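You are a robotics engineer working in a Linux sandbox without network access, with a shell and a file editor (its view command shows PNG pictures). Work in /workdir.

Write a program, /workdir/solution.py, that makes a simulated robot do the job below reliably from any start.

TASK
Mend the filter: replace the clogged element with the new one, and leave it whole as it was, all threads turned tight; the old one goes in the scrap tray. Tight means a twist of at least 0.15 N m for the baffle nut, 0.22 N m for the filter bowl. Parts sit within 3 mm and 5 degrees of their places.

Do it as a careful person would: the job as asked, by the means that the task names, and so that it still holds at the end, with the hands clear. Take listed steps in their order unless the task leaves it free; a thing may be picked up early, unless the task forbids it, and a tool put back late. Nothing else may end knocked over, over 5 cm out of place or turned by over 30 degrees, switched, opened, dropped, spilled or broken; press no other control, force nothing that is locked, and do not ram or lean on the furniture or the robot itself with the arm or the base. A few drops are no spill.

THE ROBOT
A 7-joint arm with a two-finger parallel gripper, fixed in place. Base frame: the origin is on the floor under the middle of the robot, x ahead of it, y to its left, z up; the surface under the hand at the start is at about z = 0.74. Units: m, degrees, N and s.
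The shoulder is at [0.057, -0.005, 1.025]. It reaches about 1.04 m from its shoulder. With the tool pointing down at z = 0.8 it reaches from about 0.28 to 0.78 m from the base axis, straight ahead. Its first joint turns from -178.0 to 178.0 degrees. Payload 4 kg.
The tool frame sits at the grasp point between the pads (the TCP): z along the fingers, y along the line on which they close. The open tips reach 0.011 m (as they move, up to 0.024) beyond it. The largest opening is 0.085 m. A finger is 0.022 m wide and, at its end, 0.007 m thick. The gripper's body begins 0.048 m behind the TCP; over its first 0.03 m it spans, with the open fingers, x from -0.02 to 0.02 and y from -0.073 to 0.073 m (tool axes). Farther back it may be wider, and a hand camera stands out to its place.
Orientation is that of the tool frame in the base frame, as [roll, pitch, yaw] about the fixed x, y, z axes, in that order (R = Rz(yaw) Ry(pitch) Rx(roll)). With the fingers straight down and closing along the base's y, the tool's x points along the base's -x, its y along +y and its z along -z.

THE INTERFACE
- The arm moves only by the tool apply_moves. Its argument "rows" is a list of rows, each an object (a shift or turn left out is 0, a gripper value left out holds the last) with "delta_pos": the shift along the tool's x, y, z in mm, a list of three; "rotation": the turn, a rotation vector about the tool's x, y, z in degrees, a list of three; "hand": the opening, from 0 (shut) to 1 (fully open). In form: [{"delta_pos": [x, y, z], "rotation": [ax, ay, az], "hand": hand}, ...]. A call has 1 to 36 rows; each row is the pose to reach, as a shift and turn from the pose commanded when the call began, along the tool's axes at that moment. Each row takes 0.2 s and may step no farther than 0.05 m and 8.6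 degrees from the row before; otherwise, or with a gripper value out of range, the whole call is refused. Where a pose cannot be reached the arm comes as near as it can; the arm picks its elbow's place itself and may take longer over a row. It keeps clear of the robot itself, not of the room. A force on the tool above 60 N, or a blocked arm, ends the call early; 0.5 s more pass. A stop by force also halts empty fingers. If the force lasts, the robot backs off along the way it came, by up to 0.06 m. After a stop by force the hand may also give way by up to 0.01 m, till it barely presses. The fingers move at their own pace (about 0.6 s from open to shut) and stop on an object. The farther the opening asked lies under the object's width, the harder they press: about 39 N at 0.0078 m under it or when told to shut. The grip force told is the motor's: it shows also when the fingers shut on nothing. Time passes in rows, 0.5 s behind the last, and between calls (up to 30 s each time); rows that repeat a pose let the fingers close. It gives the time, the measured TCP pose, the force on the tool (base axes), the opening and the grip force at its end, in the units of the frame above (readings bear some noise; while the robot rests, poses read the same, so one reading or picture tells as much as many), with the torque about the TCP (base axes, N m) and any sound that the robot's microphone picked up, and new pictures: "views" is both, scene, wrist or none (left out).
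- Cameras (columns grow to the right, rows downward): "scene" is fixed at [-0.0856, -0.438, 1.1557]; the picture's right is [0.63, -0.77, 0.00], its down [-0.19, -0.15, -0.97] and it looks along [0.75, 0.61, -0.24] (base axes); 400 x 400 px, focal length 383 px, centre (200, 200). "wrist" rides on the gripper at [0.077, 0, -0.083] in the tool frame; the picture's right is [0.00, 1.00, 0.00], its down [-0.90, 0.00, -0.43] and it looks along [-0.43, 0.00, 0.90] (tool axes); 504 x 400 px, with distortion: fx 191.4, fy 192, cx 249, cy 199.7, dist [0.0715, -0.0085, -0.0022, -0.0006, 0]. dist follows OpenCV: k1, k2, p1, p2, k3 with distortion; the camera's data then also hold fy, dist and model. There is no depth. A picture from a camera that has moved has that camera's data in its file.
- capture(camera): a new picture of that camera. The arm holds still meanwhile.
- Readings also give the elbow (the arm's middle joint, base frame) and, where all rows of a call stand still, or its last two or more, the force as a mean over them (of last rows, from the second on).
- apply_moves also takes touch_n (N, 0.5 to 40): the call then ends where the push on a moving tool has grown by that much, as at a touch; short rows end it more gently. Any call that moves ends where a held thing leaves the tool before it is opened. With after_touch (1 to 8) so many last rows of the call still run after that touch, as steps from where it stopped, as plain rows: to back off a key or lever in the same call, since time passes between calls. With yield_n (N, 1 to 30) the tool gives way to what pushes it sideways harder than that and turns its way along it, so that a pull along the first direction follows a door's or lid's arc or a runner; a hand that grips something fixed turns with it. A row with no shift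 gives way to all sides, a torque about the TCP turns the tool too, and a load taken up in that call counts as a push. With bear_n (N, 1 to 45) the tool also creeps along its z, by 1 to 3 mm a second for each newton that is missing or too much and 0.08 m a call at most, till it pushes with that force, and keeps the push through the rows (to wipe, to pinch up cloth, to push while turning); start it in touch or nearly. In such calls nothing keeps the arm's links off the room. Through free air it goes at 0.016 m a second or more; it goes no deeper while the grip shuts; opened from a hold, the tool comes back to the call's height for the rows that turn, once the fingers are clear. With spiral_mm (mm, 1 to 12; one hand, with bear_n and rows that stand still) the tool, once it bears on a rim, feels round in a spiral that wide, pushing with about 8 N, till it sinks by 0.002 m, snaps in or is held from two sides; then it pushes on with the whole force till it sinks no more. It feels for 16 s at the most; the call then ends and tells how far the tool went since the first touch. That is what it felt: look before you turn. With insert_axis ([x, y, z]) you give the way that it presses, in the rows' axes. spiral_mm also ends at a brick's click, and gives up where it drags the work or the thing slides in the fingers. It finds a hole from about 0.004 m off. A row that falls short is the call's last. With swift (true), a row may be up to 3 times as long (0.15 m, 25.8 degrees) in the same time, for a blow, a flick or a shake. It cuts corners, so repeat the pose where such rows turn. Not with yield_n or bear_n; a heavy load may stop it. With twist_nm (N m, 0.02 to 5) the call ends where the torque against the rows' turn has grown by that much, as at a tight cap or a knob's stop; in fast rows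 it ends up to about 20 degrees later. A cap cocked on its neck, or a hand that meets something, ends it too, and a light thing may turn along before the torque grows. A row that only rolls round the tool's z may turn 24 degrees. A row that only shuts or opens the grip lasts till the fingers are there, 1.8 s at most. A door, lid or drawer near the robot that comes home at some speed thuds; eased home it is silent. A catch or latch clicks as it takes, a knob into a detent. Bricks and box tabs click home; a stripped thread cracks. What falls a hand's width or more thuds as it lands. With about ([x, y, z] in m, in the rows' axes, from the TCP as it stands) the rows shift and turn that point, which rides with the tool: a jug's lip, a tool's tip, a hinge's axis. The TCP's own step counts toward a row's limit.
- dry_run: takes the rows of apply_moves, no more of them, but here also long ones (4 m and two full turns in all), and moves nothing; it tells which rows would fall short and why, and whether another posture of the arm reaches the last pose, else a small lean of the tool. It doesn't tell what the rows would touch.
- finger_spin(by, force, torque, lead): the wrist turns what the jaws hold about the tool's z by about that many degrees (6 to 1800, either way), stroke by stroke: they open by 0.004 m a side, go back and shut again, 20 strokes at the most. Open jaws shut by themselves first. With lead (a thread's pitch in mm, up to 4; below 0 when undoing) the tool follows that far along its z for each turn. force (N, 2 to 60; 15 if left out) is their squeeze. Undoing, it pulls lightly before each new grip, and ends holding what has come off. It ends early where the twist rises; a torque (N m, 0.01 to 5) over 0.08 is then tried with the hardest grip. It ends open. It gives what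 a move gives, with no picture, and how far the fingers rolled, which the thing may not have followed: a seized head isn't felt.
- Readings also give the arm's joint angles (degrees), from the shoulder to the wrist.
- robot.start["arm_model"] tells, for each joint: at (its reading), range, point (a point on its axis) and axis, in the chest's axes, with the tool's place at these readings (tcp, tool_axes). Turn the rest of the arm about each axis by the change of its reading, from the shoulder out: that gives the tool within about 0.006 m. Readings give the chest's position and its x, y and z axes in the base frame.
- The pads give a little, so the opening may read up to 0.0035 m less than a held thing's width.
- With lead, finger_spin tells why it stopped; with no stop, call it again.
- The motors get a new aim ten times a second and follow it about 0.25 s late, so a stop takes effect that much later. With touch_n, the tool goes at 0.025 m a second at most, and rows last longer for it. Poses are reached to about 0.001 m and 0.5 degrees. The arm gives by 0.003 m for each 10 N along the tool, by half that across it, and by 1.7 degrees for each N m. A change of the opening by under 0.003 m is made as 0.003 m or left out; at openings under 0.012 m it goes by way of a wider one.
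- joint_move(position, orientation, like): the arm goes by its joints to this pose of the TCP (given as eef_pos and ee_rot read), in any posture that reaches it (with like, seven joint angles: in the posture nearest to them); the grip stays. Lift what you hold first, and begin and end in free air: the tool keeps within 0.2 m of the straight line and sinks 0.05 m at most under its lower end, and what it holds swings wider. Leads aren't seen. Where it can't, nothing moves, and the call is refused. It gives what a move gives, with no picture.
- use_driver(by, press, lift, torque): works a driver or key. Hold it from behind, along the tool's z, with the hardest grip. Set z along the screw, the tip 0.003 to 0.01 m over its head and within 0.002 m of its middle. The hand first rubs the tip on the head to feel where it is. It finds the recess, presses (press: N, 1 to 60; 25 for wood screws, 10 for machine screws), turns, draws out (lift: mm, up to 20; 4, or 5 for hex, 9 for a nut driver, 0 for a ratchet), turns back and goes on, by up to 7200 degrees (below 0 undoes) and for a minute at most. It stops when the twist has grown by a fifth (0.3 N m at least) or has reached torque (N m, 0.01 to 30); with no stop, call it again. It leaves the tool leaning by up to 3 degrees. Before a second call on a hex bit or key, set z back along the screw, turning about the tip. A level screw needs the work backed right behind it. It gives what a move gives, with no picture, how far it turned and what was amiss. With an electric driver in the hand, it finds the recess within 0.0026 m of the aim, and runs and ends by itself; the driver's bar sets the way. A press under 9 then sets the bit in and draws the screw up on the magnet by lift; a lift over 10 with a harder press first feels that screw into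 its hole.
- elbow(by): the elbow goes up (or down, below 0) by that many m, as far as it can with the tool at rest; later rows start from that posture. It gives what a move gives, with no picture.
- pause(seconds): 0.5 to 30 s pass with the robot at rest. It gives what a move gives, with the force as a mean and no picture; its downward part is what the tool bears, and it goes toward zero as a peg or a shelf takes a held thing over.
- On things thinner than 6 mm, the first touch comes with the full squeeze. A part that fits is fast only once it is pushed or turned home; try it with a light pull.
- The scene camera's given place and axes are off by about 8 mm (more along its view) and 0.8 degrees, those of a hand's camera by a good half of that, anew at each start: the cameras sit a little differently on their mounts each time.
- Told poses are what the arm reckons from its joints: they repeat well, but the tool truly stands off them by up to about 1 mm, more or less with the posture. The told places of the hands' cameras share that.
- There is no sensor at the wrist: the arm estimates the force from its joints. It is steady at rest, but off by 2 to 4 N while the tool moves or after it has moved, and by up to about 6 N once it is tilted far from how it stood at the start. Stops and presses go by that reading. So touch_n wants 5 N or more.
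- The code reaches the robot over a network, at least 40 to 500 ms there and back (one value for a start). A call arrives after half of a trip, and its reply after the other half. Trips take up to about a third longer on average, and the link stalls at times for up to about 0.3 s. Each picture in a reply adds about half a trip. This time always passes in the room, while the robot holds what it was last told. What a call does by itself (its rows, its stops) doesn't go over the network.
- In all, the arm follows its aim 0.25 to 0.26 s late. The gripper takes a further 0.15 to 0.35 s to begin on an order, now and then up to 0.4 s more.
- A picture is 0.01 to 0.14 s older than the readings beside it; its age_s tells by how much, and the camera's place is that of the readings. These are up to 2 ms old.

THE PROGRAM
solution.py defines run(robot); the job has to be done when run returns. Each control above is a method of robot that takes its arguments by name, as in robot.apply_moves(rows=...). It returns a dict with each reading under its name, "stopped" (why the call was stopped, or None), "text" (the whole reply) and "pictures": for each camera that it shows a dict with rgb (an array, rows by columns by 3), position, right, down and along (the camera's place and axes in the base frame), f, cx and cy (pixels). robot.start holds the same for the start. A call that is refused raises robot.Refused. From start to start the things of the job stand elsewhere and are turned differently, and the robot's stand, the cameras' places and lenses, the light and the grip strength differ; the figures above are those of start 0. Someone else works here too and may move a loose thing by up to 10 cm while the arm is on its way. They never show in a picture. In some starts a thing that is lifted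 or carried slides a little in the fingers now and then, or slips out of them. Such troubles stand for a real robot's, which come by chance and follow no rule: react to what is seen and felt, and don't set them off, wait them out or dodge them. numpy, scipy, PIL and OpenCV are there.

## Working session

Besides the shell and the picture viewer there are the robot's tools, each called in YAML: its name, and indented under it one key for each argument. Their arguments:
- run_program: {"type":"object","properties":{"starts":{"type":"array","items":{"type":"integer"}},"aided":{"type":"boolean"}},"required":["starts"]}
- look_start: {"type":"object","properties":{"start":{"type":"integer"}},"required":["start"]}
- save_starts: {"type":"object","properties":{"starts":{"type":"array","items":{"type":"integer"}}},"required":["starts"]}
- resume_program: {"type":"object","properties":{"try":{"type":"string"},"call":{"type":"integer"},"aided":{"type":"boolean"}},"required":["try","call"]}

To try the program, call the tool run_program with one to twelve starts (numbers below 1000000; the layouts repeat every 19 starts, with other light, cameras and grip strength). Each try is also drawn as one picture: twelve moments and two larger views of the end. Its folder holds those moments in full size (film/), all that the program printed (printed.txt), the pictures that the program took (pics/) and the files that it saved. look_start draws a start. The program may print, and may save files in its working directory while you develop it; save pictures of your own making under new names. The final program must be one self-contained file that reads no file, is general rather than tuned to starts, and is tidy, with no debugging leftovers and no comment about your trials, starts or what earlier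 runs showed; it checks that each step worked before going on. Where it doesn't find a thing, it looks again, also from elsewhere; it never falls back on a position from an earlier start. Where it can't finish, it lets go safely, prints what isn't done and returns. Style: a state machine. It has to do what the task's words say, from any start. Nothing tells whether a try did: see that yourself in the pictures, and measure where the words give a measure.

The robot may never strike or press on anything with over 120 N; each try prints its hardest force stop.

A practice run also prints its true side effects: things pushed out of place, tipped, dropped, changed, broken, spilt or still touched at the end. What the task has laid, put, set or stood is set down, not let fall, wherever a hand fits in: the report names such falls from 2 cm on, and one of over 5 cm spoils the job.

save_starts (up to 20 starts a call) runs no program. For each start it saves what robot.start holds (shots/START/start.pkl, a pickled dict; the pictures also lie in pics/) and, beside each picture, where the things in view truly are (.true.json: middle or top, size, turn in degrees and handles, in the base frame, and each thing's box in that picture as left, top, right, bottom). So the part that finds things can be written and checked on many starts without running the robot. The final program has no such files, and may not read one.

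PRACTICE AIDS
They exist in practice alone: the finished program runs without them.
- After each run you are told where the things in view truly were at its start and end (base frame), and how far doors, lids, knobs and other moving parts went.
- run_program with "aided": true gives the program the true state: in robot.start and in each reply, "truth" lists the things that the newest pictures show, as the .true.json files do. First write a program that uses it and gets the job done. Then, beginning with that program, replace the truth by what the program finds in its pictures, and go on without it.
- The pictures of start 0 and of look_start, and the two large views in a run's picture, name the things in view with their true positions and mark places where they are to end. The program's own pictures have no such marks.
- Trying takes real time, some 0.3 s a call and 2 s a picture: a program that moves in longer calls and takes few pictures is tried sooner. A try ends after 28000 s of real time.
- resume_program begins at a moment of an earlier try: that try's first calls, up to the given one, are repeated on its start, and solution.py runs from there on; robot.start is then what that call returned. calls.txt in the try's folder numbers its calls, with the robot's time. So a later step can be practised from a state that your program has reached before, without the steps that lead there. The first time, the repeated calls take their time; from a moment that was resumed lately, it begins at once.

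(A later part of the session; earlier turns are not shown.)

```bash
cd /workdir; python dev/sum.py 026; python dev/sum.py 027; python dev/sum.py 025 2>&1 | head -20
```

```text
start400 g43 L811 L770 L790 L769 L793 L793 L793 L796 L796 L796 P842 P877 [2165 z871] idle0.24 0.14 0.49 0.39 0.55 0.43 0.58 P868 [1078 z864] idle0.41 0.44 0.97 []
start401 g43 L814 L814 L814 L770 L772 P847 P836 P882 P883 P878 [2178 z874] idle-0.12 0.47 P868 P868 [1078 z862] idle0.02 0.45 0.64 []
start402 g39 L811 L770 L794 P853 P854 P842 P877 [2176 z874] idle0.02 0.15 0.17 0.25 0.49 P868 [1085 z863] idle0.00 0.45 0.58 []
start403 g26 L812 L765 L776 P853 P843 P877 [2199 z872] idle0.20 0.45 0.41 0.31 0.37 0.32 0.18 0.21 0.43 0.35 L780 L811 P868 P868 [1084 z861] idle0.21 0.70 []
start404 g32 L812 ['176:thud, thud']
start405 g43 L813 L795 P841 P877 [2188 z873] idle0.12 0.62 P869 [1074 z863] idle0.21 0.48 1.20 []
start406 g37 L812 L771 L790 P842 P877 [2172 z871] idle-0.03 0.40 0.46 P868 [786 z865] idle0.09 0.08 0.16 0.31 0.25 0.15 -0.02 -0.05 -0.06 -0.01 []
start407 g40 L778 L778 L778 L811 L769 L792 L794 L794 L794 L787 P853 P854 P854 P842 P877 [2171 z872] idle-0.07 0.23 0.36 0.40 0.39 0.49 L780 L810 P868 [1074 z864] idle0.07 0.39 1.25 []
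start408 g24 L791 L791 P841 P883 P878 [2198 z871] idle-0.07 0.12 0.37 P868 [1085 z864] idle-0.02 0.25 0.61 []
start409 g24 L810 L770 L781 P854 P854 P854 P854 P853 P854 P854 P881 P882 P877 [2190 z872] idle0.22 0.62 P869 [1095 z862] idle0.32 0.90 []
start410 g40 L812 L770 L794 P842 P878 [2205 z872] idle-0.02 0.56 P868 [1073 z865] idle0.02 0.47 0.44 0.46 1.17 []
start411 g31 L811 L771 L793 L792 L792 L792 P842 P877 [2190 z871] idle-0.06 0.32 0.30 0.19 0.18 0.14 -0.01 -0.04 0.28 0.30 P868 [1077 z862] idle-0.02 0.80 []
start412 g42 L816 L816 L816 L770 L767 L774 L794 L791 L773 L773 L773 L799 L799 L799 P849 P852 P852 P838 P877 [2215 z870] idle0.08 0.30 0.48 P868 [1086 z862] idle-0.03 0.34 0.31 0.45 0.65 1.12 []
start413 g37 L811 L770 L792 P842 P877 [2182 z873] idle0.02 0.31 0.43 P873 P869 [1093 z864] idle0.00 0.33 0.22 0.40 0.79 []
start414 g38 L810 L794 P842 L771 L770 L776 P878 [2192 z873] idle-0.16 0.35 L812 P869 [1076 z864] idle-0.22 0.29 0.48 []
start415 g40 L810 L769 L791 P842 P878 [2176 z879] idle0.08 0.23 0.16 0.31 0.40 P868 [1082 z864] idle-0.13 0.96 []
start416 g41 L816 L816 L816 L792 L791 L791 P842 P877 [2175 z871] idle0.01 0.41 0.58 P868 [1081 z864] idle0.04 0.72 []
start417 g43 L810 L793 L770 L787 P842 L771 P877 [2182 z877] idle-0.03 0.51 L813 P868 P868 [1080 z864] idle-0.01 0.47 0.51 0.51 0.82 []
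start418 g43 L813 L770 L792 P842 L766 L776 P877 [2186 z871] idle0.15 0.53 P868 [961 z864] idle0.17 0.23 0.20 0.27 0.11 0.12 0.28 0.21 0.15 0.19 [1044 z862] idle0.06 0.46 0.40 0.74 []
start420 g38 L816 L816 L816 L770 L794 P842 P878 [2190 z873] idle0.07 0.47 L786 L786 L785 L811 P869 [1073 z865] idle-0.17 0.49 []
start423 g29 L810 L769 L775 L794 P852 P853 P842 P882 P878 [2171 z872] idle0.14 0.03 0.14 0.27 0.40 0.29 0.29 0.15 0.24 0.20 L781 L810 P868 [1063 z863] idle0.11 0.31 0.19 0.31 0.31 0.33 0.55 0.61 0.79 []
start426 g32 L811 L770 L794 P842 P878 [2208 z871] idle-0.03 0.19 0.12 -0.04 -0.05 -0.12 0.10 0.10 0.16 0.12 P868 P868 [1094 z862] idle-0.16 0.72 []
start427 g41 L778 L780 L810 L793 P842 P878 [2179 z874] idle-0.02 0.48 P868 P868 [1093 z863] idle0.13 0.92 []
start428 g33 L811 L768 L769 L773 L774 P842 P877 [2192 z873] idle0.14 0.59 L810 P867 [1090 z863] idle0.14 0.85 []
start300 g34 L810 L771 L794 P853 P854 P854 P854 P842 P878 [2181 z871] idle0.09 0.43 0.34 0.33 0.40 0.35 0.23 0.15 0.25 0.43 P869 [1085 z863] idle0.24 0.87 []
start301 g27 L812 L770 L794 P842 P877 [2193 z872] idle0.00 0.39 0.40 P867 [1086 z862] idle0.18 0.66 0.44 0.38 0.28 0.47 0.79 []
start302 g44  ['49:thud, thud']
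start303 g31 L811 L770 L795 P843 P877 [2175 z873] idle0.00 0.08 0.08 0.26 0.20 0.13 0.07 -0.06 -0.06 -0.10 P868 P868 [1087 z862] idle-0.17 0.42 0.15 0.18 0.04 0.12 0.54 []
start304 g33 L812 L771 L794 P842 P878 [2193 z872] idle0.00 0.25 0.47 P868 [1079 z863] idle0.02 0.44 0.93 []
start305 g30 L810 L770 L793 P842 P876 [2201 z872] idle0.07 0.25 0.42 P868 [1074 z863] idle-0.02 0.27 0.39 0.42 0.69 []
start306 g29 L810 L770 L794 P842 P876 [2274 z870] idle0.01 0.23 0.23 0.07 0.12 0.11 -0.15 0.04 0.27 0.24 P868 [1094 z862] idle-0.05 0.56 []
start307 g44 L810 L769 L795 P841 P877 [2171 z874] idle0.09 0.34 0.35 P868 [1051 z864] idle-0.14 0.07 0.09 0.16 0.25 0.37 0.37 0.34 1.12 []
start308 g24 L814 L814 L814 L770 L793 P842 P877 [2179 z870] idle0.03 0.36 P868 P868 [1084 z861] idle-0.09 0.71 []
start309 g44 L811 L770 L794 P842 P878 [1797 z872] idle0.06 0.01 0.04 -0.20 -0.15 -0.11 -0.10 -0.06 0.04 -0.08 [2150 z871] idle0.24 0.38 0.44 P869 [1083 z862] idle0.08 0.63 []
start310 g39 L811 L769 L790 P842 P881 P882 P882 P883 P884 P882 P882 P880 [2337 z871] idle0.00 0.35 0.36 0.39 P868 [1094 z864] idle-0.06 1.33 []
start317 g41 L811 L770 L794 L792 P841 P878 [2182 z871] idle0.05 0.57 P868 P868 [1076 z863] idle0.11 0.48 0.99 []
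```

```bash
cd /workdir; tail -45 runs/026_start406/log.txt | cut -c1-260
```

```text
287 644 pick<install [579.7, -331.1, 810.0, 87.5, -0.1, 0.1] F[-0.6, 0.3, 1.2] Tz0.17 op0.0779 g0.0 j[-80, 63, 73, 87, 84] 
288 646 fingers<close_on<pick [579.7, -331.2, 810.4, 87.5, -0.2, 0.1] F[-0.6, 0.2, 3.9] Tz0.11 op0.0535 g36.4 j[-80, 63, 73, 87, 84] 
289 648 travel<put_on<install [580.3, -330.5, 882.4, 87.5, -0.2, 0.1] F[0.3, 0.9, -1.4] Tz-0.18 op0.0535 g36.3 j[-82, 59, 70, 93, 87] 
290 653 travel<put_on<install [567.7, -196.5, 967.4, 103.8, -0.2, 0.0] F[0.2, 0.3, -0.6] Tz-0.01 op0.0535 g37.0 j[-89, 70, 64, 98, 85] 
291 654 trim<put_on<install [567.1, -195.9, 967.9, 103.8, -0.2, 0.1] F[-0.2, 0.5, -1.0] Tz-0.03 op0.0535 g36.8 j[-89, 70, 64, 98, 84] 
292 654 catch_thread<put_on<install [567.1, -195.9, 967.9, 103.8, -0.2, 0.1] SHOT41 {'element': ([0.567, -0.198, 0.817], 0), 'baffle ': ([0.568, -0.198, 0.852], 0), 'filter ': ([0.567, -0.197, 0.951], 0), 'clogged': ([0.636, -0.075, 0.769], 0)}
293 662 lower<catch_thread<put_on [568.2, -197.0, 868.3, 103.7, -0.1, -0.2] F[1.9, -1.4, 0.3] Tz-0.05 op0.0535 g36.3 j[-85, 79, 69, 89, 80] ["stopped in row 36: the force on the tool changed by as much as was asked; the commanded pose now lies on the row's lin
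294 663 catch_thread<put_on<install [568.2, -197.0, 868.3, 103.7, -0.1, -0.2] F[1.3, -1.4, 3.7] Tz-0.04 op0.0535 g36.8 j[-85, 79, 69, 89, 80] 
295 672 catch_thread<put_on<install [568.1, -197.0, 866.8, -146.1, 0.1, 0.1] F[1.1, -0.9, 4.2] Tz0.02 op0.0535 g36.5 j[-40, 79, 32, 64, -148] 
296 673 catch_thread<put_on<install [568.1, -197.0, 866.9, -146.1, 0.1, 0.1] F[4.7, -1.9, -7.5] Tz0.03 op0.0535 g36.1 j[-39, 79, 31, 64, -148] 
297 674 catch_thread<put_on<install [568.1, -197.0, 866.8, -146.2, 0.1, 0.1] F[2.1, -1.8, 1.1] Tz0.02 op0.0535 g36.3 j[-40, 79, 32, 64, -149] 
298 676 fingers<regrip<tighten [567.5, -196.0, 866.9, -146.2, 0.1, 0.1] F[0.7, 0.0, 1.1] Tz0.12 op0.068 g0.0 j[-40, 80, 32, 64, -149] 
299 681 regrip<tighten<install [566.7, -195.4, 866.9, 104.2, 0.3, 0.2] F[0.0, -0.8, 0.1] Tz0.08 op0.068 g0.0 j[-86, 79, 70, 90, 80] 
300 683 fingers<close_on<regrip [567.8, -195.1, 867.7, 104.2, 0.2, -0.0] F[2.7, 0.0, 2.4] Tz0.11 op0.0535 g36.4 j[-86, 79, 70, 90, 80] 
301 684 tighten<install [567.8, -195.1, 867.7, 104.2, 0.2, -0.0] F[2.3, 0.1, 3.7] Tz0.12 op0.0535 g36.5 j[-86, 79, 70, 90, 80] 
302 689 tighten<install [566.3, -198.0, 866.1, -146.0, -0.1, 0.2] F[0.5, -1.9, 3.7] Tz0.04 op0.0535 g36.9 j[-36, 80, 29, 63, -146] 
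303 691 fingers<regrip<tighten [566.3, -198.0, 866.0, -145.9, -0.1, 0.2] F[0.6, 1.0, -0.2] Tz0.01 op0.068 g0.1 j[-36, 80, 29, 63, -146] 
304 696 regrip<tighten<install [566.8, -195.8, 866.2, 104.0, 0.4, 0.3] F[0.0, 1.5, 0.9] Tz0.03 op0.068 g0.0 j[-84, 79, 68, 89, 81] 
305 698 fingers<close_on<regrip [567.8, -195.3, 866.9, 103.9, 0.3, 0.1] F[3.9, 0.8, 0.9] Tz0.04 op0.0541 g36.6 j[-84, 79, 68, 88, 81] 
306 699 tighten<install [567.8, -195.3, 866.9, 103.9, 0.2, 0.0] F[3.0, 0.9, 3.5] Tz0.02 op0.0541 g36.5 j[-84, 79, 68, 88, 81] 
307 704 tighten<install [566.5, -198.0, 865.2, -145.8, -0.0, -0.0] F[0.0, -1.6, 3.1] Tz0.09 op0.0541 g36.8 j[-38, 80, 31, 63, -147] 
308 706 fingers<regrip<tighten [567.3, -195.0, 863.5, -145.8, 0.2, 0.3] F[-0.1, 0.4, 0.4] Tz0.06 op0.068 g0.0 j[-38, 80, 31, 64, -147] 
309 711 regrip<tighten<install [567.2, -195.2, 865.6, 104.2, 0.4, 0.2] F[-0.4, 1.0, -0.7] Tz-0.21 op0.068 g0.1 j[-85, 79, 69, 89, 80] 
310 713 fingers<close_on<regrip [567.7, -195.1, 865.9, 104.1, 0.4, 0.1] F[2.6, 2.2, -1.0] Tz-0.25 op0.0541 g36.4 j[-85, 79, 69, 89, 80] 
311 714 tighten<install [567.7, -195.1, 865.9, 104.1, 0.4, 0.1] F[2.2, 2.4, 2.3] Tz-0.25 op0.0541 g37.2 j[-85, 79, 69, 89, 80] 
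312 715 tighten<install [568.9, -194.8, 865.4, 67.6, 0.2, -0.1] F[1.1, 0.9, 0.4] Tz0.01 op0.0541 g36.6 j[-80, 79, 65, 85, 46] ['stopped in row 4: the torque grew by the amount asked; the commanded pose is now the measured one']
313 717 fingers<regrip<nip_up [568.9, -194.8, 865.4, 67.7, 0.2, -0.1] F[0.2, 0.5, 0.4] Tz0.01 op0.068 g0.0 j[-80, 79, 65, 85, 46] 
314 718 regrip<nip_up<tighten [567.4, -196.2, 862.4, 67.7, 0.2, -0.1] F[-0.3, 0.5, 0.7] Tz-0.07 op0.068 g0.0 j[-80, 79, 66, 85, 46] 
315 720 fingers<close_on<regrip [568.4, -196.4, 863.1, 67.6, -0.1, -0.2] F[3.0, 0.2, 2.0] Tz-0.1 op0.0541 g36.1 j[-80, 79, 66, 85, 45] 
316 721 nip_up<tighten<install [568.4, -196.4, 863.1, 63.9, -0.1, -0.2] F[3.0, -0.3, 1.8] Tz0.08 op0.0541 g36.1 j[-79, 79, 65, 84, 42] 
317 722 nip_up<tighten<install [568.5, -196.4, 863.1, 59.9, -0.2, -0.3] F[3.2, -0.2, 2.3] Tz0.16 op0.0541 g36.6 j[-79, 79, 65, 84, 38] 
318 723 nip_up<tighten<install [568.5, -196.4, 863.1, 55.7, -0.2, -0.2] F[3.3, -0.8, 2.3] Tz0.31 op0.0541 g37.1 j[-79, 79, 65, 84, 34] 
319 724 nip_up<tighten<install [568.6, -196.5, 863.1, 51.9, -0.2, -0.2] F[3.8, 0.2, 2.5] Tz0.25 op0.0541 g36.4 j[-78, 79, 64, 83, 30] 
320 726 nip_up<tighten<install [568.6, -196.5, 863.0, 47.5, -0.1, -0.3] F[3.9, -0.2, 1.9] Tz0.15 op0.0541 g36.6 j[-77, 79, 63, 83, 26] 
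321 727 nip_up<tighten<install [568.6, -196.5, 863.0, 43.6, -0.1, -0.3] F[4.2, -0.3, 2.0] Tz-0.02 op0.0541 g36.8 j[-76, 79, 63, 82, 23] 
322 728 nip_up<tighten<install [568.6, -196.6, 863.0, 39.8, -0.2, -0.3] F[4.2, -0.3, 1.0] Tz-0.05 op0.0541 g36.4 j[-77, 79, 63, 82, 19] 
323 729 nip_up<tighten<install [568.7, -196.6, 863.0, 35.7, -0.0, -0.3] F[3.3, -0.5, 1.1] Tz-0.06 op0.0541 g36.7 j[-76, 79, 62, 82, 15] 
324 730 nip_up<tighten<install [568.7, -196.7, 863.0, 32.0, -0.1, -0.3] F[3.6, 0.4, 1.2] Tz-0.01 op0.0541 g36.4 j[-75, 79, 62, 81, 12] 
325 732 fingers<release<install [567.9, -196.5, 862.6, 31.6, 0.0, -0.2] F[0.9, 1.1, 1.0] Tz-0.26 op0.0759 g0.2 j[-75, 80, 62, 81, 11] 
326 733 release<install [567.8, -196.2, 944.4, 31.6, -0.1, -0.3] F[-1.0, 1.5, -0.1] Tz-0.02 op0.0759 g0.0 j[-78, 73, 56, 89, 15] 
327 734 fingers<release<install [567.8, -196.3, 944.2, 31.5, -0.1, -0.3] F[-1.0, 1.5, 0.0] Tz-0.05 op0.0851 g0.1 j[-78, 73, 56, 89, 15] 
328 736 travel<height_on_filter<install [567.6, -196.5, 943.9, 69.0, -0.0, -0.1] F[0.5, 0.5, 0.4] Tz0.02 op0.0851 g0.0 j[-86, 72, 63, 95, 49] 
329 736 look<height_on_filter<install [567.6, -196.5, 943.9, 69.0, -0.0, -0.1] SHOT42 {'element': ([0.567, -0.198, 0.817], 0), 'filter ': ([0.568, -0.198, 0.847], 0), 'clogged': ([0.636, -0.075, 0.769], 0)}
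330 738 withdraw [567.9, -196.1, 1020.4, 68.9, -0.0, -0.1] F[0.5, 0.1, 0.7] Tz-0.02 op0.0851 g0.0 j[-88, 63, 60, 103, 54] 
>>> The filter is mended.
```

```bash
cd /workdir; for r in 027_start426 025_start303 025_start306 026_start411; do echo $r; n=$(grep -n "torque grew" runs/$r/log.txt | head -1 | cut -d: -f1); sed -n "$((n-6)),$((n+14))p" runs/$r/log.txt | cut -c1-175; done
```

```text
027_start426
204 462 tighten<install [667.7, -98.6, 872.9, 115.7, -0.0, -0.1] F[-2.0, -0.7, 4.8] Tz-0.09 op0.0277 g31.7 j[-73, 60, 62, 87, 93] 
205 467 tighten<install [667.6, -98.9, 872.0, -134.3, 0.1, -0.1] F[0.0, -1.6, 4.0] Tz-0.03 op0.0277 g31.1 j[-28, 60, 23, 71, -138] 
206 468 fingers<regrip<tighten [667.5, -98.9, 871.9, -134.3, 0.2, -0.2] F[-0.3, -1.6, 0.6] Tz-0.05 op0.0418 g0.0 j[-28, 61, 23, 71, -138] 
207 473 regrip<tighten<install [667.3, -98.8, 872.5, 115.8, -0.1, -0.3] F[-1.8, -0.8, 0.5] Tz0.02 op0.0418 g0.1 j[-72, 60, 62, 87, 93] 
208 475 fingers<close_on<regrip [667.5, -98.6, 872.3, 115.7, -0.1, -0.2] F[-0.1, -0.2, -0.1] Tz0.03 op0.0281 g32.3 j[-72, 60, 62, 87, 93] 
209 476 tighten<install [667.5, -98.6, 872.3, 115.7, -0.1, -0.2] F[-1.4, -0.2, 3.2] Tz0.03 op0.0281 g32.2 j[-72, 60, 62, 87, 93] 
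210 480 tighten<install [667.8, -98.5, 870.8, -90.5, 0.2, -0.1] F[-1.3, -2.5, 1.8] Tz-0.22 op0.0277 g32.0 j[-39, 60, 33, 74, -100] ['stopped in row 19: the torque grew by the 
211 481 fingers<regrip<nip_up [667.7, -96.9, 870.7, -89.9, 0.2, -0.1] F[-2.3, -1.1, 1.1] Tz-0.23 op0.0418 g0.1 j[-39, 60, 33, 74, -100] 
212 482 regrip<nip_up<tighten [667.0, -97.7, 871.9, -89.9, 0.2, -0.1] F[-1.5, -1.1, 0.8] Tz-0.28 op0.0418 g0.0 j[-39, 60, 33, 74, -100] 
213 484 fingers<close_on<regrip [667.7, -98.0, 871.9, -89.8, 0.1, -0.3] F[1.8, -2.1, 0.9] Tz-0.18 op0.0277 g31.8 j[-39, 60, 33, 74, -99] 
214 485 nip_up<tighten<install [667.9, -97.1, 871.8, -93.2, -0.3, -0.3] F[0.9, -0.9, -0.2] Tz0.19 op0.0277 g31.8 j[-38, 61, 32, 73, -103] 
215 486 nip_up<tighten<install [667.9, -97.2, 871.8, -97.1, -0.0, -0.4] F[2.9, -1.1, 0.5] Tz0.12 op0.0281 g31.2 j[-38, 61, 32, 73, -106] 
216 487 nip_up<tighten<install [667.9, -97.7, 871.9, -101.3, 0.1, -0.3] F[2.4, -0.7, 0.8] Tz-0.04 op0.0281 g31.5 j[-36, 61, 30, 73, -110] 
217 488 nip_up<tighten<install [667.9, -97.8, 871.9, -105.5, -0.0, -0.5] F[2.5, -0.4, 0.6] Tz-0.05 op0.0277 g31.5 j[-35, 61, 30, 72, -114] 
218 489 nip_up<tighten<install [667.9, -98.1, 871.9, -109.5, -0.1, -0.3] F[1.7, -1.4, 0.8] Tz-0.12 op0.0277 g31.7 j[-34, 61, 29, 72, -117] 
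219 490 nip_up<tighten<install [668.1, -97.7, 871.9, -113.4, 0.1, -0.4] F[2.4, -1.4, 0.1] Tz0.1 op0.0274 g32.0 j[-33, 61, 28, 72, -120] 
220 491 nip_up<tighten<install [668.1, -98.0, 871.9, -117.2, -0.1, -0.2] F[2.0, -1.5, -0.3] Tz0.1 op0.0274 g31.4 j[-32, 60, 27, 72, -124] 
221 492 nip_up<tighten<install [668.2, -97.8, 871.9, -121.2, -0.1, -0.4] F[3.1, 0.5, 0.5] Tz0.16 op0.0277 g31.8 j[-33, 61, 28, 72, -128] 
222 493 nip_up<tighten<install [668.0, -98.4, 871.6, -125.2, 0.1, -0.3] F[2.7, -0.8, 0.0] Tz0.12 op0.0277 g31.4 j[-32, 61, 27, 72, -131] 
223 494 fingers<release<install [667.3, -97.3, 872.2, -125.9, 0.1, -0.2] F[-0.9, -0.5, 0.4] Tz-0.19 op0.0497 g0.1 j[-32, 61, 26, 72, -132] 
224 495 release<install [666.4, -97.4, 910.4, -125.9, 0.1, -0.2] F[-1.8, -0.9, 0.0] Tz-0.16 op0.0497 g0.1 j[-32, 58, 25, 76, -131] 
025_start303
204 486 tighten<install [718.0, -97.1, 873.9, 117.0, 0.1, -0.0] F[1.1, -1.5, 2.8] Tz-0.12 op0.0276 g31.0 j[-54, 42, 48, 86, 107] 
205 491 tighten<install [718.3, -97.4, 873.0, -133.3, 0.0, -0.1] F[2.5, -1.2, 0.9] Tz0.0 op0.0276 g31.0 j[-14, 43, 12, 78, -130] 
206 493 fingers<regrip<tighten [717.5, -97.2, 871.3, -133.1, 0.0, 0.0] F[-0.2, 0.6, -0.4] Tz0.07 op0.0416 g0.1 j[-14, 44, 12, 78, -130] 
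207 498 regrip<tighten<install [718.4, -97.2, 873.2, 117.1, 0.0, 0.1] F[0.5, 0.2, -1.5] Tz-0.15 op0.0416 g0.2 j[-56, 42, 50, 87, 107] 
208 500 fingers<close_on<regrip [718.1, -96.4, 873.4, 117.0, 0.1, 0.3] F[-0.2, 0.6, 0.1] Tz-0.2 op0.0272 g31.1 j[-56, 42, 50, 87, 106] 
209 501 tighten<install [718.1, -96.4, 873.4, 117.0, -0.0, 0.2] F[1.3, -0.2, 1.7] Tz-0.16 op0.0272 g31.0 j[-56, 42, 50, 87, 106] 
210 506 tighten<install [718.4, -97.4, 872.8, -57.8, 0.2, -0.1] F[3.4, -1.5, -1.3] Tz-0.39 op0.0267 g30.6 j[-24, 43, 21, 80, -58] ['stopped in row 16: the torque grew by the a
211 507 fingers<regrip<nip_up [718.4, -97.4, 872.7, -57.3, 0.2, -0.1] F[1.5, -2.2, -1.7] Tz-0.18 op0.0412 g0.0 j[-24, 43, 21, 80, -58] 
212 508 regrip<nip_up<tighten [717.6, -96.7, 871.9, -57.3, 0.2, -0.1] F[0.3, 0.7, -1.6] Tz-0.14 op0.0412 g0.0 j[-24, 43, 21, 79, -58] 
213 510 fingers<close_on<regrip [717.8, -96.5, 871.9, -57.3, 0.1, -0.0] F[1.7, 0.5, -1.5] Tz-0.11 op0.0267 g30.9 j[-24, 43, 21, 80, -58] 
214 511 nip_up<tighten<install [717.8, -96.4, 871.9, -60.7, 0.2, -0.1] F[-0.8, -1.8, -0.5] Tz0.08 op0.0267 g31.3 j[-24, 43, 21, 79, -61] 
215 512 nip_up<tighten<install [717.8, -96.3, 871.9, -64.8, 0.3, -0.1] F[1.4, -1.1, -1.3] Tz0.08 op0.0272 g30.8 j[-23, 43, 20, 79, -65] 
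216 513 nip_up<tighten<install [718.0, -96.4, 871.8, -68.3, 0.3, -0.1] F[3.3, 1.6, -2.6] Tz0.26 op0.0272 g31.1 j[-22, 44, 19, 79, -68] 
217 514 nip_up<tighten<install [718.0, -96.3, 871.8, -72.6, 0.2, -0.2] F[3.2, 1.0, -1.2] Tz0.2 op0.0276 g30.4 j[-21, 44, 18, 79, -72] 
218 515 nip_up<tighten<install [718.1, -96.3, 871.8, -76.7, 0.0, -0.1] F[2.7, 2.4, 0.0] Tz0.13 op0.0276 g30.8 j[-20, 44, 18, 79, -76] 
219 516 nip_up<tighten<install [718.2, -97.0, 872.0, -80.5, 0.0, -0.3] F[5.0, 1.5, -1.3] Tz0.07 op0.028 g30.7 j[-20, 44, 17, 78, -79] 
220 517 nip_up<tighten<install [718.3, -97.4, 871.9, -84.9, 0.0, -0.4] F[3.2, 0.4, -0.2] Tz-0.06 op0.028 g30.8 j[-19, 44, 16, 78, -84] 
221 518 nip_up<tighten<install [718.4, -96.9, 872.0, -88.9, -0.1, -0.0] F[0.9, 2.0, -1.2] Tz-0.06 op0.028 g30.3 j[-18, 43, 16, 79, -87] 
222 520 nip_up<tighten<install [718.3, -97.3, 872.0, -93.2, -0.0, -0.2] F[2.2, -0.1, -0.7] Tz-0.1 op0.0276 g30.7 j[-17, 44, 15, 78, -91] 
223 521 fingers<release<install [717.4, -96.4, 872.0, -93.2, -0.0, -0.2] F[-0.8, 0.5, 1.4] Tz-0.16 op0.0496 g0.0 j[-17, 44, 15, 78, -91] 
224 522 release<install [717.3, -96.8, 910.4, -93.2, -0.0, -0.2] F[2.8, -0.8, -0.3] Tz-0.08 op0.0496 g0.0 j[-17, 40, 14, 84, -90] 
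025_start306
203 462 tighten<install [517.4, -46.6, 871.8, 119.1, 0.3, -0.1] F[0.1, -0.7, 2.3] Tz0.01 op0.0277 g28.7 j[-96, 97, 72, 93, 67] 
204 469 tighten<install [518.7, -46.9, 870.0, -130.9, -0.2, 0.1] F[4.6, -0.6, -1.1] Tz0.01 op0.028 g28.5 j[-52, 97, 38, 60, -159] 
205 470 fingers<regrip<tighten [517.9, -46.8, 869.1, -130.9, -0.2, 0.1] F[1.4, -0.6, -2.3] Tz-0.08 op0.0417 g0.1 j[-52, 97, 38, 59, -159] 
206 475 regrip<tighten<install [517.3, -46.8, 871.8, 119.0, 0.3, 0.1] F[1.4, 0.2, -0.9] Tz-0.06 op0.0417 g0.0 j[-97, 97, 73, 94, 66] 
207 477 fingers<close_on<regrip [517.4, -46.8, 871.9, 119.0, 0.3, 0.1] F[1.7, 0.3, -0.9] Tz0.02 op0.0277 g28.9 j[-97, 97, 73, 94, 66] 
208 478 tighten<install [517.4, -46.8, 871.9, 119.0, 0.2, 0.0] F[1.7, 0.0, 1.8] Tz-0.03 op0.0277 g28.4 j[-97, 97, 73, 94, 66] 
209 480 tighten<install [517.8, -46.4, 870.5, 96.5, -0.0, 0.0] F[1.5, -1.6, -0.4] Tz-0.07 op0.0272 g28.5 j[-90, 97, 68, 87, 46] ['stopped in row 4: the torque grew by the amou
210 481 fingers<regrip<nip_up [517.7, -46.3, 870.4, 96.6, -0.0, 0.0] F[1.6, -0.7, -2.4] Tz-0.06 op0.0412 g0.1 j[-90, 97, 68, 87, 46] 
211 482 regrip<nip_up<tighten [518.0, -46.1, 871.4, 96.6, -0.0, 0.0] F[1.4, -0.4, -2.9] Tz-0.09 op0.0412 g0.0 j[-90, 97, 68, 87, 46] 
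212 483 fingers<close_on<regrip [518.0, -46.1, 871.4, 96.6, -0.0, 0.0] F[1.3, 0.0, -2.6] Tz0.06 op0.0272 g28.6 j[-90, 97, 68, 87, 46] 
213 484 nip_up<tighten<install [518.1, -45.9, 871.4, 93.2, 0.1, 0.0] F[-0.1, 1.7, -1.5] Tz0.23 op0.0277 g29.1 j[-90, 97, 68, 88, 43] 
214 485 nip_up<tighten<install [518.2, -46.8, 871.4, 89.1, 0.1, 0.1] F[0.0, -0.2, -1.4] Tz0.23 op0.0277 g28.4 j[-90, 97, 68, 87, 40] 
215 486 nip_up<tighten<install [518.3, -46.4, 871.3, 85.0, 0.2, 0.1] F[1.0, 0.1, -1.2] Tz0.07 op0.028 g29.0 j[-89, 97, 67, 86, 36] 
216 487 nip_up<tighten<install [518.4, -46.3, 871.3, 80.7, 0.2, 0.1] F[2.0, -0.4, -0.3] Tz0.12 op0.028 g29.1 j[-88, 97, 66, 85, 32] 
217 488 nip_up<tighten<install [518.4, -46.6, 871.3, 76.6, 0.2, -0.0] F[4.3, -1.0, -1.5] Tz0.11 op0.0277 g28.4 j[-88, 97, 66, 85, 28] 
218 489 nip_up<tighten<install [518.5, -46.7, 871.2, 72.7, 0.2, -0.1] F[0.8, -2.1, -0.4] Tz-0.15 op0.0277 g28.6 j[-87, 97, 66, 84, 24] 
219 490 nip_up<tighten<install [518.6, -46.6, 871.2, 69.0, 0.2, -0.1] F[2.6, -1.7, -1.0] Tz0.04 op0.0272 g28.6 j[-87, 97, 66, 84, 21] 
220 492 nip_up<tighten<install [518.7, -46.6, 871.2, 65.4, 0.2, -0.2] F[4.3, -0.3, -0.6] Tz0.27 op0.0272 g28.6 j[-86, 97, 65, 83, 17] 
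221 492 nip_up<tighten<install [518.7, -46.9, 871.2, 61.3, 0.2, -0.1] F[3.9, -1.5, -1.3] Tz0.24 op0.0277 g28.5 j[-86, 97, 65, 83, 14] 
222 494 fingers<release<install [517.8, -46.6, 871.2, 60.8, 0.2, -0.1] F[2.1, -0.5, -0.9] Tz-0.12 op0.0496 g0.1 j[-86, 97, 65, 83, 13] 
223 495 release<install [517.8, -46.7, 910.6, 60.8, 0.2, -0.1] F[1.2, -0.6, -3.5] Tz-0.2 op0.0496 g0.0 j[-88, 94, 61, 86, 15] 
026_start411
269 576 tighten<install [567.8, -196.9, 871.6, 103.6, 0.0, -0.2] F[2.7, 0.6, 1.6] Tz0.07 op0.0276 g30.7 j[-86, 79, 70, 90, 80] 
270 581 tighten<install [567.2, -198.2, 870.6, -146.7, -0.1, 0.1] F[1.1, 0.7, 2.0] Tz-0.06 op0.0276 g30.9 j[-35, 79, 28, 63, -146] 
271 582 fingers<regrip<tighten [567.5, -197.0, 868.7, -146.3, -0.1, 0.2] F[0.0, 1.9, 0.0] Tz0.04 op0.0415 g0.0 j[-35, 79, 28, 63, -146] 
272 587 regrip<tighten<install [566.9, -197.4, 871.9, 103.9, -0.0, 0.0] F[0.2, 0.3, -1.6] Tz0.07 op0.0415 g0.0 j[-84, 79, 68, 89, 81] 
273 589 fingers<close_on<regrip [567.8, -196.7, 871.9, 103.8, -0.0, 0.1] F[0.6, 0.0, -0.5] Tz0.04 op0.0276 g31.5 j[-84, 78, 68, 89, 81] 
274 590 tighten<install [567.8, -196.7, 871.9, 103.8, -0.0, 0.1] F[2.0, 0.9, 3.0] Tz0.05 op0.0276 g31.2 j[-84, 78, 68, 89, 81] 
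275 594 tighten<install [567.6, -197.3, 871.1, -84.0, 0.0, -0.3] F[-0.7, 0.7, -0.8] Tz-0.19 op0.0273 g30.7 j[-52, 79, 41, 68, -92] ['stopped in row 17: the torque grew by the 
276 595 fingers<regrip<nip_up [567.6, -197.3, 871.0, -83.9, 0.0, -0.3] F[-2.0, 1.0, -1.0] Tz-0.08 op0.0412 g0.1 j[-52, 79, 41, 68, -92] 
277 596 regrip<nip_up<tighten [567.7, -197.3, 871.1, -83.9, 0.0, -0.3] F[-2.0, 1.0, -1.0] Tz-0.09 op0.0412 g0.1 j[-52, 79, 41, 68, -92] 
278 598 fingers<close_on<regrip [567.7, -197.3, 871.1, -83.9, 0.0, -0.2] F[-2.4, 0.4, 0.8] Tz-0.13 op0.0273 g31.0 j[-52, 79, 41, 69, -92] 
279 599 nip_up<tighten<install [567.7, -197.3, 871.1, -86.7, -0.1, -0.1] F[1.8, -1.0, 1.0] Tz0.32 op0.0273 g31.0 j[-51, 79, 40, 68, -95] 
280 600 nip_up<tighten<install [567.9, -196.6, 870.9, -91.2, 0.1, -0.2] F[4.9, 3.8, -0.3] Tz0.3 op0.0276 g31.1 j[-50, 79, 39, 68, -98] 
281 601 nip_up<tighten<install [568.0, -197.1, 871.0, -95.3, 0.1, -0.0] F[2.0, 3.7, -0.2] Tz0.19 op0.0279 g31.0 j[-49, 79, 39, 68, -102] 
282 602 nip_up<tighten<install [567.7, -198.2, 871.1, -99.5, 0.2, -0.2] F[4.0, 2.5, -0.5] Tz0.18 op0.0279 g30.6 j[-48, 79, 38, 67, -106] 
283 602 nip_up<tighten<install [567.6, -197.3, 871.1, -103.2, -0.0, -0.2] F[4.6, 1.8, -2.5] Tz0.14 op0.0279 g30.9 j[-47, 79, 38, 67, -109] 
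284 604 nip_up<tighten<install [567.6, -197.8, 871.2, -107.6, -0.0, -0.1] F[2.2, 0.8, 1.3] Tz-0.01 op0.0276 g30.6 j[-46, 79, 37, 67, -113] 
285 605 nip_up<tighten<install [567.8, -197.0, 871.2, -111.5, -0.0, -0.1] F[3.3, -0.1, -0.7] Tz-0.04 op0.0273 g31.0 j[-46, 79, 37, 66, -117] 
286 606 nip_up<tighten<install [568.3, -196.5, 871.1, -115.0, -0.0, -0.1] F[4.6, 2.2, 0.2] Tz0.28 op0.0273 g30.4 j[-45, 79, 36, 66, -120] 
287 607 nip_up<tighten<install [568.1, -197.2, 871.2, -118.8, -0.0, -0.2] F[4.8, 0.9, -2.1] Tz0.3 op0.0276 g30.9 j[-44, 79, 35, 66, -123] 
288 609 fingers<release<install [567.0, -198.1, 871.2, -119.8, -0.0, -0.2] F[0.7, 2.1, -0.9] Tz0.0 op0.0493 g0.1 j[-44, 79, 35, 66, -124] 
289 610 release<install [567.2, -197.4, 910.4, -119.8, -0.0, -0.2] F[1.5, 1.7, 0.2] Tz-0.01 op0.0493 g0.0 j[-46, 76, 33, 71, -122] 
```

```bash
cd /workdir; grep -n ">>>" runs/027_start412/log.txt; awk '$1>=285 && $1<=345 || /^>>>/' runs/027_start412/log.txt | cut -c1-250 | sed -n 1,80p
```

```text
55:>>> REHEARSED DROP filter bowl at [0.6684, -0.1457, 0.9544] axis [ 0.669 -0.147]
57:>>> take the bowl off: the filter bowl slipped out of the fingers
76:>>> REHEARSED DROP filter bowl at [0.668, -0.1462, 0.9682] axis [ 0.669 -0.147]
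78:>>> take the bowl off: the filter bowl slipped out of the fingers
160:>>> REHEARSED DROP baffle nut at [0.595, -0.0822, 0.8418] axis [ 0.669 -0.147]
162:>>> take the nut off: the baffle nut slipped out of the fingers
180:>>> take the nut off: the fingers did not get a proper grip on the baffle nut
299:>>> REHEARSED DROP new element at [0.6708, -0.1004, 0.9255] axis [ 0.669 -0.147]
301:>>> fit the new element: the new element slipped out of the fingers
317:>>> fit the new element: a move ended early (stopped in row 3: the force on the tool changed by as much as was asked; the commanded pose now lies on the row's line, as far along as the tool got)
349:>>> fit the new element: the new element has moved
371:>>> fit the new element: a move ended early (stopped in row 4: the force on the tool changed by as much as was asked; the commanded pose now lies on the row's line, as far along as the tool got)
551:>>> The filter is mended.
>>> REHEARSED DROP filter bowl at [0.6684, -0.1457, 0.9544] axis [ 0.669 -0.147]
>>> take the bowl off: the filter bowl slipped out of the fingers
>>> REHEARSED DROP filter bowl at [0.668, -0.1462, 0.9682] axis [ 0.669 -0.147]
>>> take the bowl off: the filter bowl slipped out of the fingers
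>>> REHEARSED DROP baffle nut at [0.595, -0.0822, 0.8418] axis [ 0.669 -0.147]
>>> take the nut off: the baffle nut slipped out of the fingers
>>> take the nut off: the fingers did not get a proper grip on the baffle nut
285 699 travel<pick<install [682.7, 188.0, 827.6, 92.0, -0.1, 0.1] F[0.4, -1.6, 0.3] Tz-0.04 op0.0851 g0.1 j[-25, 52, 23, 72, 64] 
286 699 look<pick<install [682.7, 188.0, 827.6, 92.0, -0.1, 0.1] SHOT49 {'element': ([0.683, 0.187, 0.765], 0), 'baffle ': ([0.601, -0.046, 0.75], 0), 'filter ': ([0.639, -0.27, 0.793], 0), 'clogged': ([0.659, 0.057, 0.769], 0)}
287 700 fingers<pick<install [682.7, 188.1, 827.7, 92.0, -0.1, -0.0] F[0.4, -1.6, 0.4] Tz-0.02 op0.0533 g0.1 j[-25, 52, 23, 72, 64] 
288 702 pick<install [682.6, 188.3, 814.2, 92.0, -0.1, 0.1] F[-0.1, -0.7, 0.6] Tz0.01 op0.0533 g0.1 j[-25, 53, 23, 70, 64] 
289 704 pick<install [682.5, 188.4, 789.5, 92.0, -0.1, 0.1] F[0.4, -1.0, -0.2] Tz0.13 op0.0533 g0.1 j[-24, 54, 23, 67, 63] 
290 706 fingers<close_on<pick [682.6, 188.4, 789.9, 92.0, -0.1, 0.1] F[0.4, -1.0, -0.3] Tz0.13 op0.0289 g41.3 j[-24, 54, 23, 67, 63] 
291 707 travel<put_on<install [682.7, 188.6, 817.5, 92.0, -0.1, -0.0] F[-0.6, -1.7, 0.6] Tz-0.01 op0.0289 g41.9 j[-24, 52, 23, 70, 64] 
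>>> REHEARSED DROP new element at [0.6708, -0.1004, 0.9255] axis [ 0.669 -0.147]
292 716 travel<put_on<install [670.8, -100.3, 925.3, 92.0, -0.1, -0.0] F[0.5, -0.7, 0.6] Tz-0.14 op0.0289 g0.2 j[-28, 54, 22, 79, 90] 
>>> fit the new element: the new element slipped out of the fingers
293 717 fingers<let_go [670.8, -100.3, 925.3, 92.0, -0.1, -0.0] F[0.5, -0.6, 0.5] Tz-0.14 op0.0507 g0.1 j[-28, 54, 22, 79, 90] 
294 719 let_go [670.4, -100.3, 960.1, 92.0, -0.1, -0.0] F[-0.4, -1.8, 0.4] Tz-0.15 op0.0507 g0.1 j[-28, 50, 21, 84, 90] 
295 720 fingers<let_go [670.4, -100.5, 960.0, 92.0, -0.1, -0.0] F[-0.6, -1.6, 0.5] Tz-0.15 op0.0847 g0.1 j[-28, 50, 21, 84, 90] 
296 722 travel<look_at<locate [670.1, -100.0, 879.4, 95.6, 0.1, 0.0] F[0.7, -1.4, 0.7] Tz-0.05 op0.0847 g0.0 j[-28, 59, 23, 73, 92] 
297 722 look<look_at<locate [670.1, -100.0, 879.4, 95.6, 0.1, 0.0] SHOT50 {'element': ([0.686, 0.044, 0.759], 90), 'baffle ': ([0.601, -0.046, 0.75], 0), 'filter ': ([0.639, -0.27, 0.793], 0), 'clogged': ([0.656, 0.058, 0.769], 0)}
298 730 travel<look_at<locate [669.6, -131.2, 949.9, -147.1, -0.0, -0.1] F[0.4, -1.5, 0.8] Tz-0.05 op0.0847 g0.1 j[24, 52, -18, 83, -125] 
299 730 look<look_at<locate [669.6, -131.2, 949.9, -147.1, -0.0, -0.1] SHOT51 {'element': ([0.686, 0.044, 0.759], 90), 'baffle ': ([0.601, -0.046, 0.75], 0), 'filter ': ([0.639, -0.27, 0.793], 0), 'clogged': ([0.656, 0.058, 0.769], 0)}
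300 735 travel<look_at<locate [694.0, 59.0, 893.3, -25.1, 0.0, 0.3] F[0.5, -1.2, -0.3] Tz0.19 op0.0847 g0.1 j[-1, 52, 1, 76, -31] 
301 735 look<look_at<locate [694.0, 59.0, 893.3, -25.1, 0.0, 0.3] SHOT52 {'element': ([0.686, 0.044, 0.759], 90), 'baffle ': ([0.601, -0.046, 0.75], 0), 'filter ': ([0.639, -0.27, 0.793], 0), 'clogged': ([0.656, 0.058, 0.769], 0)}
302 737 fingers<pick<install [693.9, 58.9, 893.3, -24.6, 0.0, 0.3] F[1.8, -1.6, 1.0] Tz0.1 op0.0847 g0.1 j[-1, 52, 1, 76, -30] 
303 741 travel<pick<install [678.9, 28.4, 847.4, 71.9, 5.0, -1.5] F[1.1, -0.4, 1.7] Tz0.08 op0.0847 g0.0 j[-26, 64, 18, 64, 60] 
304 741 look<pick<install [678.9, 28.4, 847.4, 71.9, 5.0, -1.5] SHOT53 {'element': ([0.686, 0.044, 0.759], 90), 'baffle ': ([0.601, -0.046, 0.75], 0), 'filter ': ([0.639, -0.27, 0.793], 0), 'clogged': ([0.656, 0.058, 0.769], 0)}
305 743 fingers<pick<install [678.9, 28.5, 847.5, 71.9, 5.0, -1.5] F[1.3, -0.3, 2.0] Tz0.08 op0.0392 g0.1 j[-26, 64, 18, 65, 60] 
306 744 pick<install [679.4, 31.3, 815.5, 72.0, 5.0, -1.5] F[-1.1, 0.2, 6.3] Tz0.18 op0.0396 g0.5 j[-25, 65, 18, 61, 60] 
307 746 pick<install [679.8, 31.3, 815.5, 71.9, 5.0, -1.4] F[-0.5, -0.6, 2.1] Tz0.04 op0.0392 g0.3 j[-25, 65, 18, 61, 60] ["stopped in row 3: the force on the tool changed by as much as was asked; the commanded pose now lies on the row's line, as far
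>>> fit the new element: a move ended early (stopped in row 3: the force on the tool changed by as much as was asked; the commanded pose now lies on the row's line, as far along as the tool got)
308 747 fingers<let_go [678.2, 31.0, 815.4, 71.9, 5.0, -1.5] F[-0.6, -0.6, 0.3] Tz0.01 op0.0611 g0.0 j[-25, 66, 18, 61, 60] 
309 749 let_go [676.3, 23.8, 905.4, 71.9, 5.0, -1.5] F[-0.1, -0.5, 0.6] Tz-0.11 op0.0611 g0.0 j[-27, 60, 16, 72, 61] 
310 750 fingers<let_go [676.1, 23.5, 905.2, 71.9, 5.0, -1.5] F[0.0, -0.4, 0.7] Tz-0.1 op0.0851 g0.0 j[-27, 60, 16, 72, 61] 
311 753 travel<look_at<locate [681.1, 43.3, 876.9, 94.0, -0.1, -0.4] F[0.5, -1.0, 0.5] Tz0.1 op0.0851 g0.1 j[-28, 58, 24, 72, 77] 
312 753 look<look_at<locate [681.1, 43.3, 876.9, 94.0, -0.1, -0.4] SHOT54 {'element': ([0.686, 0.044, 0.759], 90), 'baffle ': ([0.601, -0.046, 0.75], 0), 'filter ': ([0.639, -0.27, 0.793], 0), 'clogged': ([0.655, 0.059, 0.769], 0)}
313 761 travel<look_at<locate [683.9, 38.4, 887.8, -131.3, -0.2, 0.1] F[1.6, -1.6, 0.0] Tz0.03 op0.0851 g0.1 j[22, 57, -17, 74, -125] 
314 761 look<look_at<locate [683.9, 38.4, 887.8, -131.3, -0.2, 0.1] SHOT55 {'element': ([0.686, 0.044, 0.759], 90), 'baffle ': ([0.601, -0.046, 0.75], 0), 'filter ': ([0.639, -0.27, 0.793], 0), 'clogged': ([0.655, 0.059, 0.769], 0)}
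315 762 fingers<pick<install [683.9, 38.5, 887.9, -131.2, -0.2, 0.1] F[1.7, -1.5, -0.1] Tz0.03 op0.0851 g0.1 j[22, 57, -17, 74, -125] 
316 766 travel<pick<install [686.6, 46.8, 831.6, -38.2, -0.2, -0.1] F[0.7, -1.3, 0.0] Tz0.07 op0.0851 g0.1 j[1, 60, -1, 66, -42] 
317 767 trim<pick<install [687.6, 47.5, 832.5, -38.2, -0.2, -0.1] F[0.2, -0.9, -0.3] Tz0.18 op0.0851 g0.0 j[1, 60, -1, 66, -42] 
318 767 look<pick<install [687.6, 47.5, 832.5, -38.2, -0.2, -0.1] SHOT56 {'element': ([0.686, 0.044, 0.759], 90), 'baffle ': ([0.601, -0.046, 0.75], 0), 'filter ': ([0.639, -0.27, 0.793], 0), 'clogged': ([0.655, 0.059, 0.769], 0)}
319 769 fingers<pick<install [687.6, 47.5, 832.5, -38.2, -0.2, -0.1] F[0.5, -0.9, -0.1] Tz0.18 op0.0744 g0.0 j[1, 60, -1, 66, -42] 
320 770 pick<install [688.7, 49.4, 797.3, -38.2, -0.2, -0.1] F[-0.2, -1.1, 0.3] Tz0.21 op0.0744 g0.1 j[1, 61, -1, 62, -42] 
321 773 pick<install [688.8, 49.9, 772.3, -38.2, -0.2, -0.1] F[-1.2, -0.7, 1.2] Tz0.2 op0.0744 g0.0 j[1, 62, -1, 59, -42] 
322 778 fingers<close_on<pick [689.2, 50.1, 772.8, -38.3, -0.1, -0.2] F[-0.9, -0.5, 4.5] Tz0.15 op0.0533 g41.7 j[1, 62, -1, 59, -42] 
323 781 travel<land<set_aside [689.1, 49.8, 849.2, -38.2, -0.2, -0.2] F[0.9, -0.1, -2.1] Tz-0.08 op0.0533 g42.2 j[1, 58, -1, 68, -42] 
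324 785 travel<land<set_aside [679.6, 190.7, 795.5, -27.8, -0.1, -0.3] F[0.6, -0.4, -0.7] Tz0.15 op0.0529 g41.5 j[0, 56, 0, 64, -45] 
325 785 land<set_aside<install [679.6, 190.7, 795.5, -27.8, -0.1, -0.3] SHOT57 {'element': ([0.68, 0.189, 0.781], 90), 'filter ': ([0.639, -0.27, 0.793], 0), 'clogged': ([0.64, 0.186, 0.792], 0)}
326 789 lower<land<set_aside [680.2, 190.2, 772.8, -27.8, -0.1, -0.2] F[-1.0, -0.7, 0.7] Tz-0.03 op0.0529 g42.3 j[0, 56, 0, 62, -45] ["stopped in row 13: the force on the tool changed by as much as was asked; the commanded pose now lies on the row's 
327 791 lower<land<set_aside [680.1, 190.7, 772.8, -27.9, -0.1, -0.2] F[1.3, -1.8, 1.9] Tz-0.01 op0.0529 g41.8 j[0, 56, 0, 62, -45] ["stopped in row 5: the force on the tool changed by as much as was asked; the commanded pose now lies on the row's li
328 792 lower<land<set_aside [680.2, 189.7, 773.0, -28.0, 0.0, 0.1] F[-0.3, -1.0, 1.1] Tz-0.03 op0.0529 g42.8 j[0, 56, 0, 63, -45] ["stopped in row 4: the force on the tool changed by as much as was asked; the commanded pose now lies on the row's lin
329 794 fingers<release<land [679.6, 189.0, 772.8, -28.0, 0.2, 0.4] F[0.0, -1.1, -0.4] Tz0.13 op0.0722 g0.0 j[0, 56, 0, 63, -45] 
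330 795 release<land<set_aside [679.4, 189.7, 820.4, -28.0, 0.2, 0.4] F[0.0, 0.6, -0.2] Tz0.06 op0.0722 g0.1 j[0, 54, 0, 69, -45] 
331 797 fingers<release<land [679.4, 189.6, 820.4, -28.0, 0.2, 0.4] F[0.3, 0.7, -0.1] Tz0.07 op0.0851 g0.1 j[0, 54, 0, 69, -45] 
332 801 travel<look_at<locate [680.1, 188.7, 874.4, 91.9, 0.1, 0.2] F[1.2, -0.1, -0.8] Tz0.03 op0.0851 g0.0 j[-24, 49, 21, 77, 65] 
333 801 look<look_at<locate [680.1, 188.7, 874.4, 91.9, 0.1, 0.2] SHOT58 {'element': ([0.677, 0.189, 0.759], 90), 'baffle ': ([0.601, -0.046, 0.75], 0), 'filter ': ([0.639, -0.27, 0.793], 0), 'clogged': ([0.64, 0.186, 0.769], 0)}
334 808 travel<look_at<locate [677.2, 187.9, 889.3, -118.1, 0.2, 0.4] F[0.6, -0.4, 0.8] Tz0.09 op0.0851 g0.0 j[18, 50, -15, 78, -127] 
335 808 look<look_at<locate [677.2, 187.9, 889.3, -118.1, 0.2, 0.4] SHOT59 {'element': ([0.677, 0.189, 0.759], 90), 'filter ': ([0.639, -0.27, 0.793], 0), 'clogged': ([0.64, 0.186, 0.769], 0)}
336 810 fingers<pick<install [677.2, 187.9, 889.4, -118.1, 0.2, 0.4] F[0.3, -0.5, 0.9] Tz0.09 op0.0851 g0.1 j[18, 50, -15, 78, -127] 
337 812 travel<pick<install [651.9, 142.0, 823.5, -118.1, 22.1, -11.5] F[-0.4, -0.6, 1.7] Tz0.08 op0.0851 g0.1 j[0, 87, -35, 39, -95] 
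338 812 look<pick<install [651.9, 142.0, 823.5, -118.1, 22.1, -11.5] SHOT60 {'element': ([0.677, 0.189, 0.759], 90), 'filter ': ([0.639, -0.27, 0.793], 0), 'clogged': ([0.64, 0.186, 0.769], 0)}
>>> fit the new element: the new element has moved
339 814 fingers<let_go [651.9, 142.1, 823.3, -118.1, 22.1, -11.5] F[-0.3, -0.6, 1.6] Tz0.06 op0.0851 g0.0 j[0, 87, -35, 39, -95] 
340 816 let_go [633.7, 108.5, 904.8, -118.1, 22.1, -11.5] F[-0.6, -0.2, 1.9] Tz0.11 op0.0851 g0.1 j[2, 87, -32, 49, -97] 
341 817 fingers<let_go [633.8, 108.5, 905.0, -118.1, 22.1, -11.5] F[-0.4, -0.1, 1.9] Tz0.11 op0.0851 g0.0 j[2, 87, -32, 49, -97] 
342 825 travel<look_at<locate [660.6, 159.1, 880.5, 21.5, 7.7, -4.0] F[-0.2, -1.4, 1.7] Tz0.16 op0.0851 g0.0 j[-21, 67, 10, 61, 2] 
343 830 travel<look_at<locate [674.2, 184.1, 869.2, 91.4, 0.1, 0.1] F[-0.8, -1.4, 0.7] Tz0.14 op0.0851 g0.0 j[-32, 52, 28, 76, 61] 
344 830 look<look_at<locate [674.2, 184.1, 869.2, 91.4, 0.1, 0.1] SHOT61 {'element': ([0.677, 0.189, 0.759], 90), 'baffle ': ([0.601, -0.046, 0.75], 0), 'filter ': ([0.639, -0.27, 0.793], 0), 'clogged': ([0.64, 0.186, 0.769], 0)}
345 837 travel<look_at<locate [675.0, 184.1, 889.7, -118.7, 0.4, 0.0] F[-0.5, -1.1, -0.3] Tz0.03 op0.0851 g0.0 j[12, 52, -10, 76, -130] 
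>>> fit the new element: a move ended early (stopped in row 4: the force on the tool changed by as much as was asked; the commanded pose now lies on the row's line, as far along as the tool got)
>>> The filter is mended.
```

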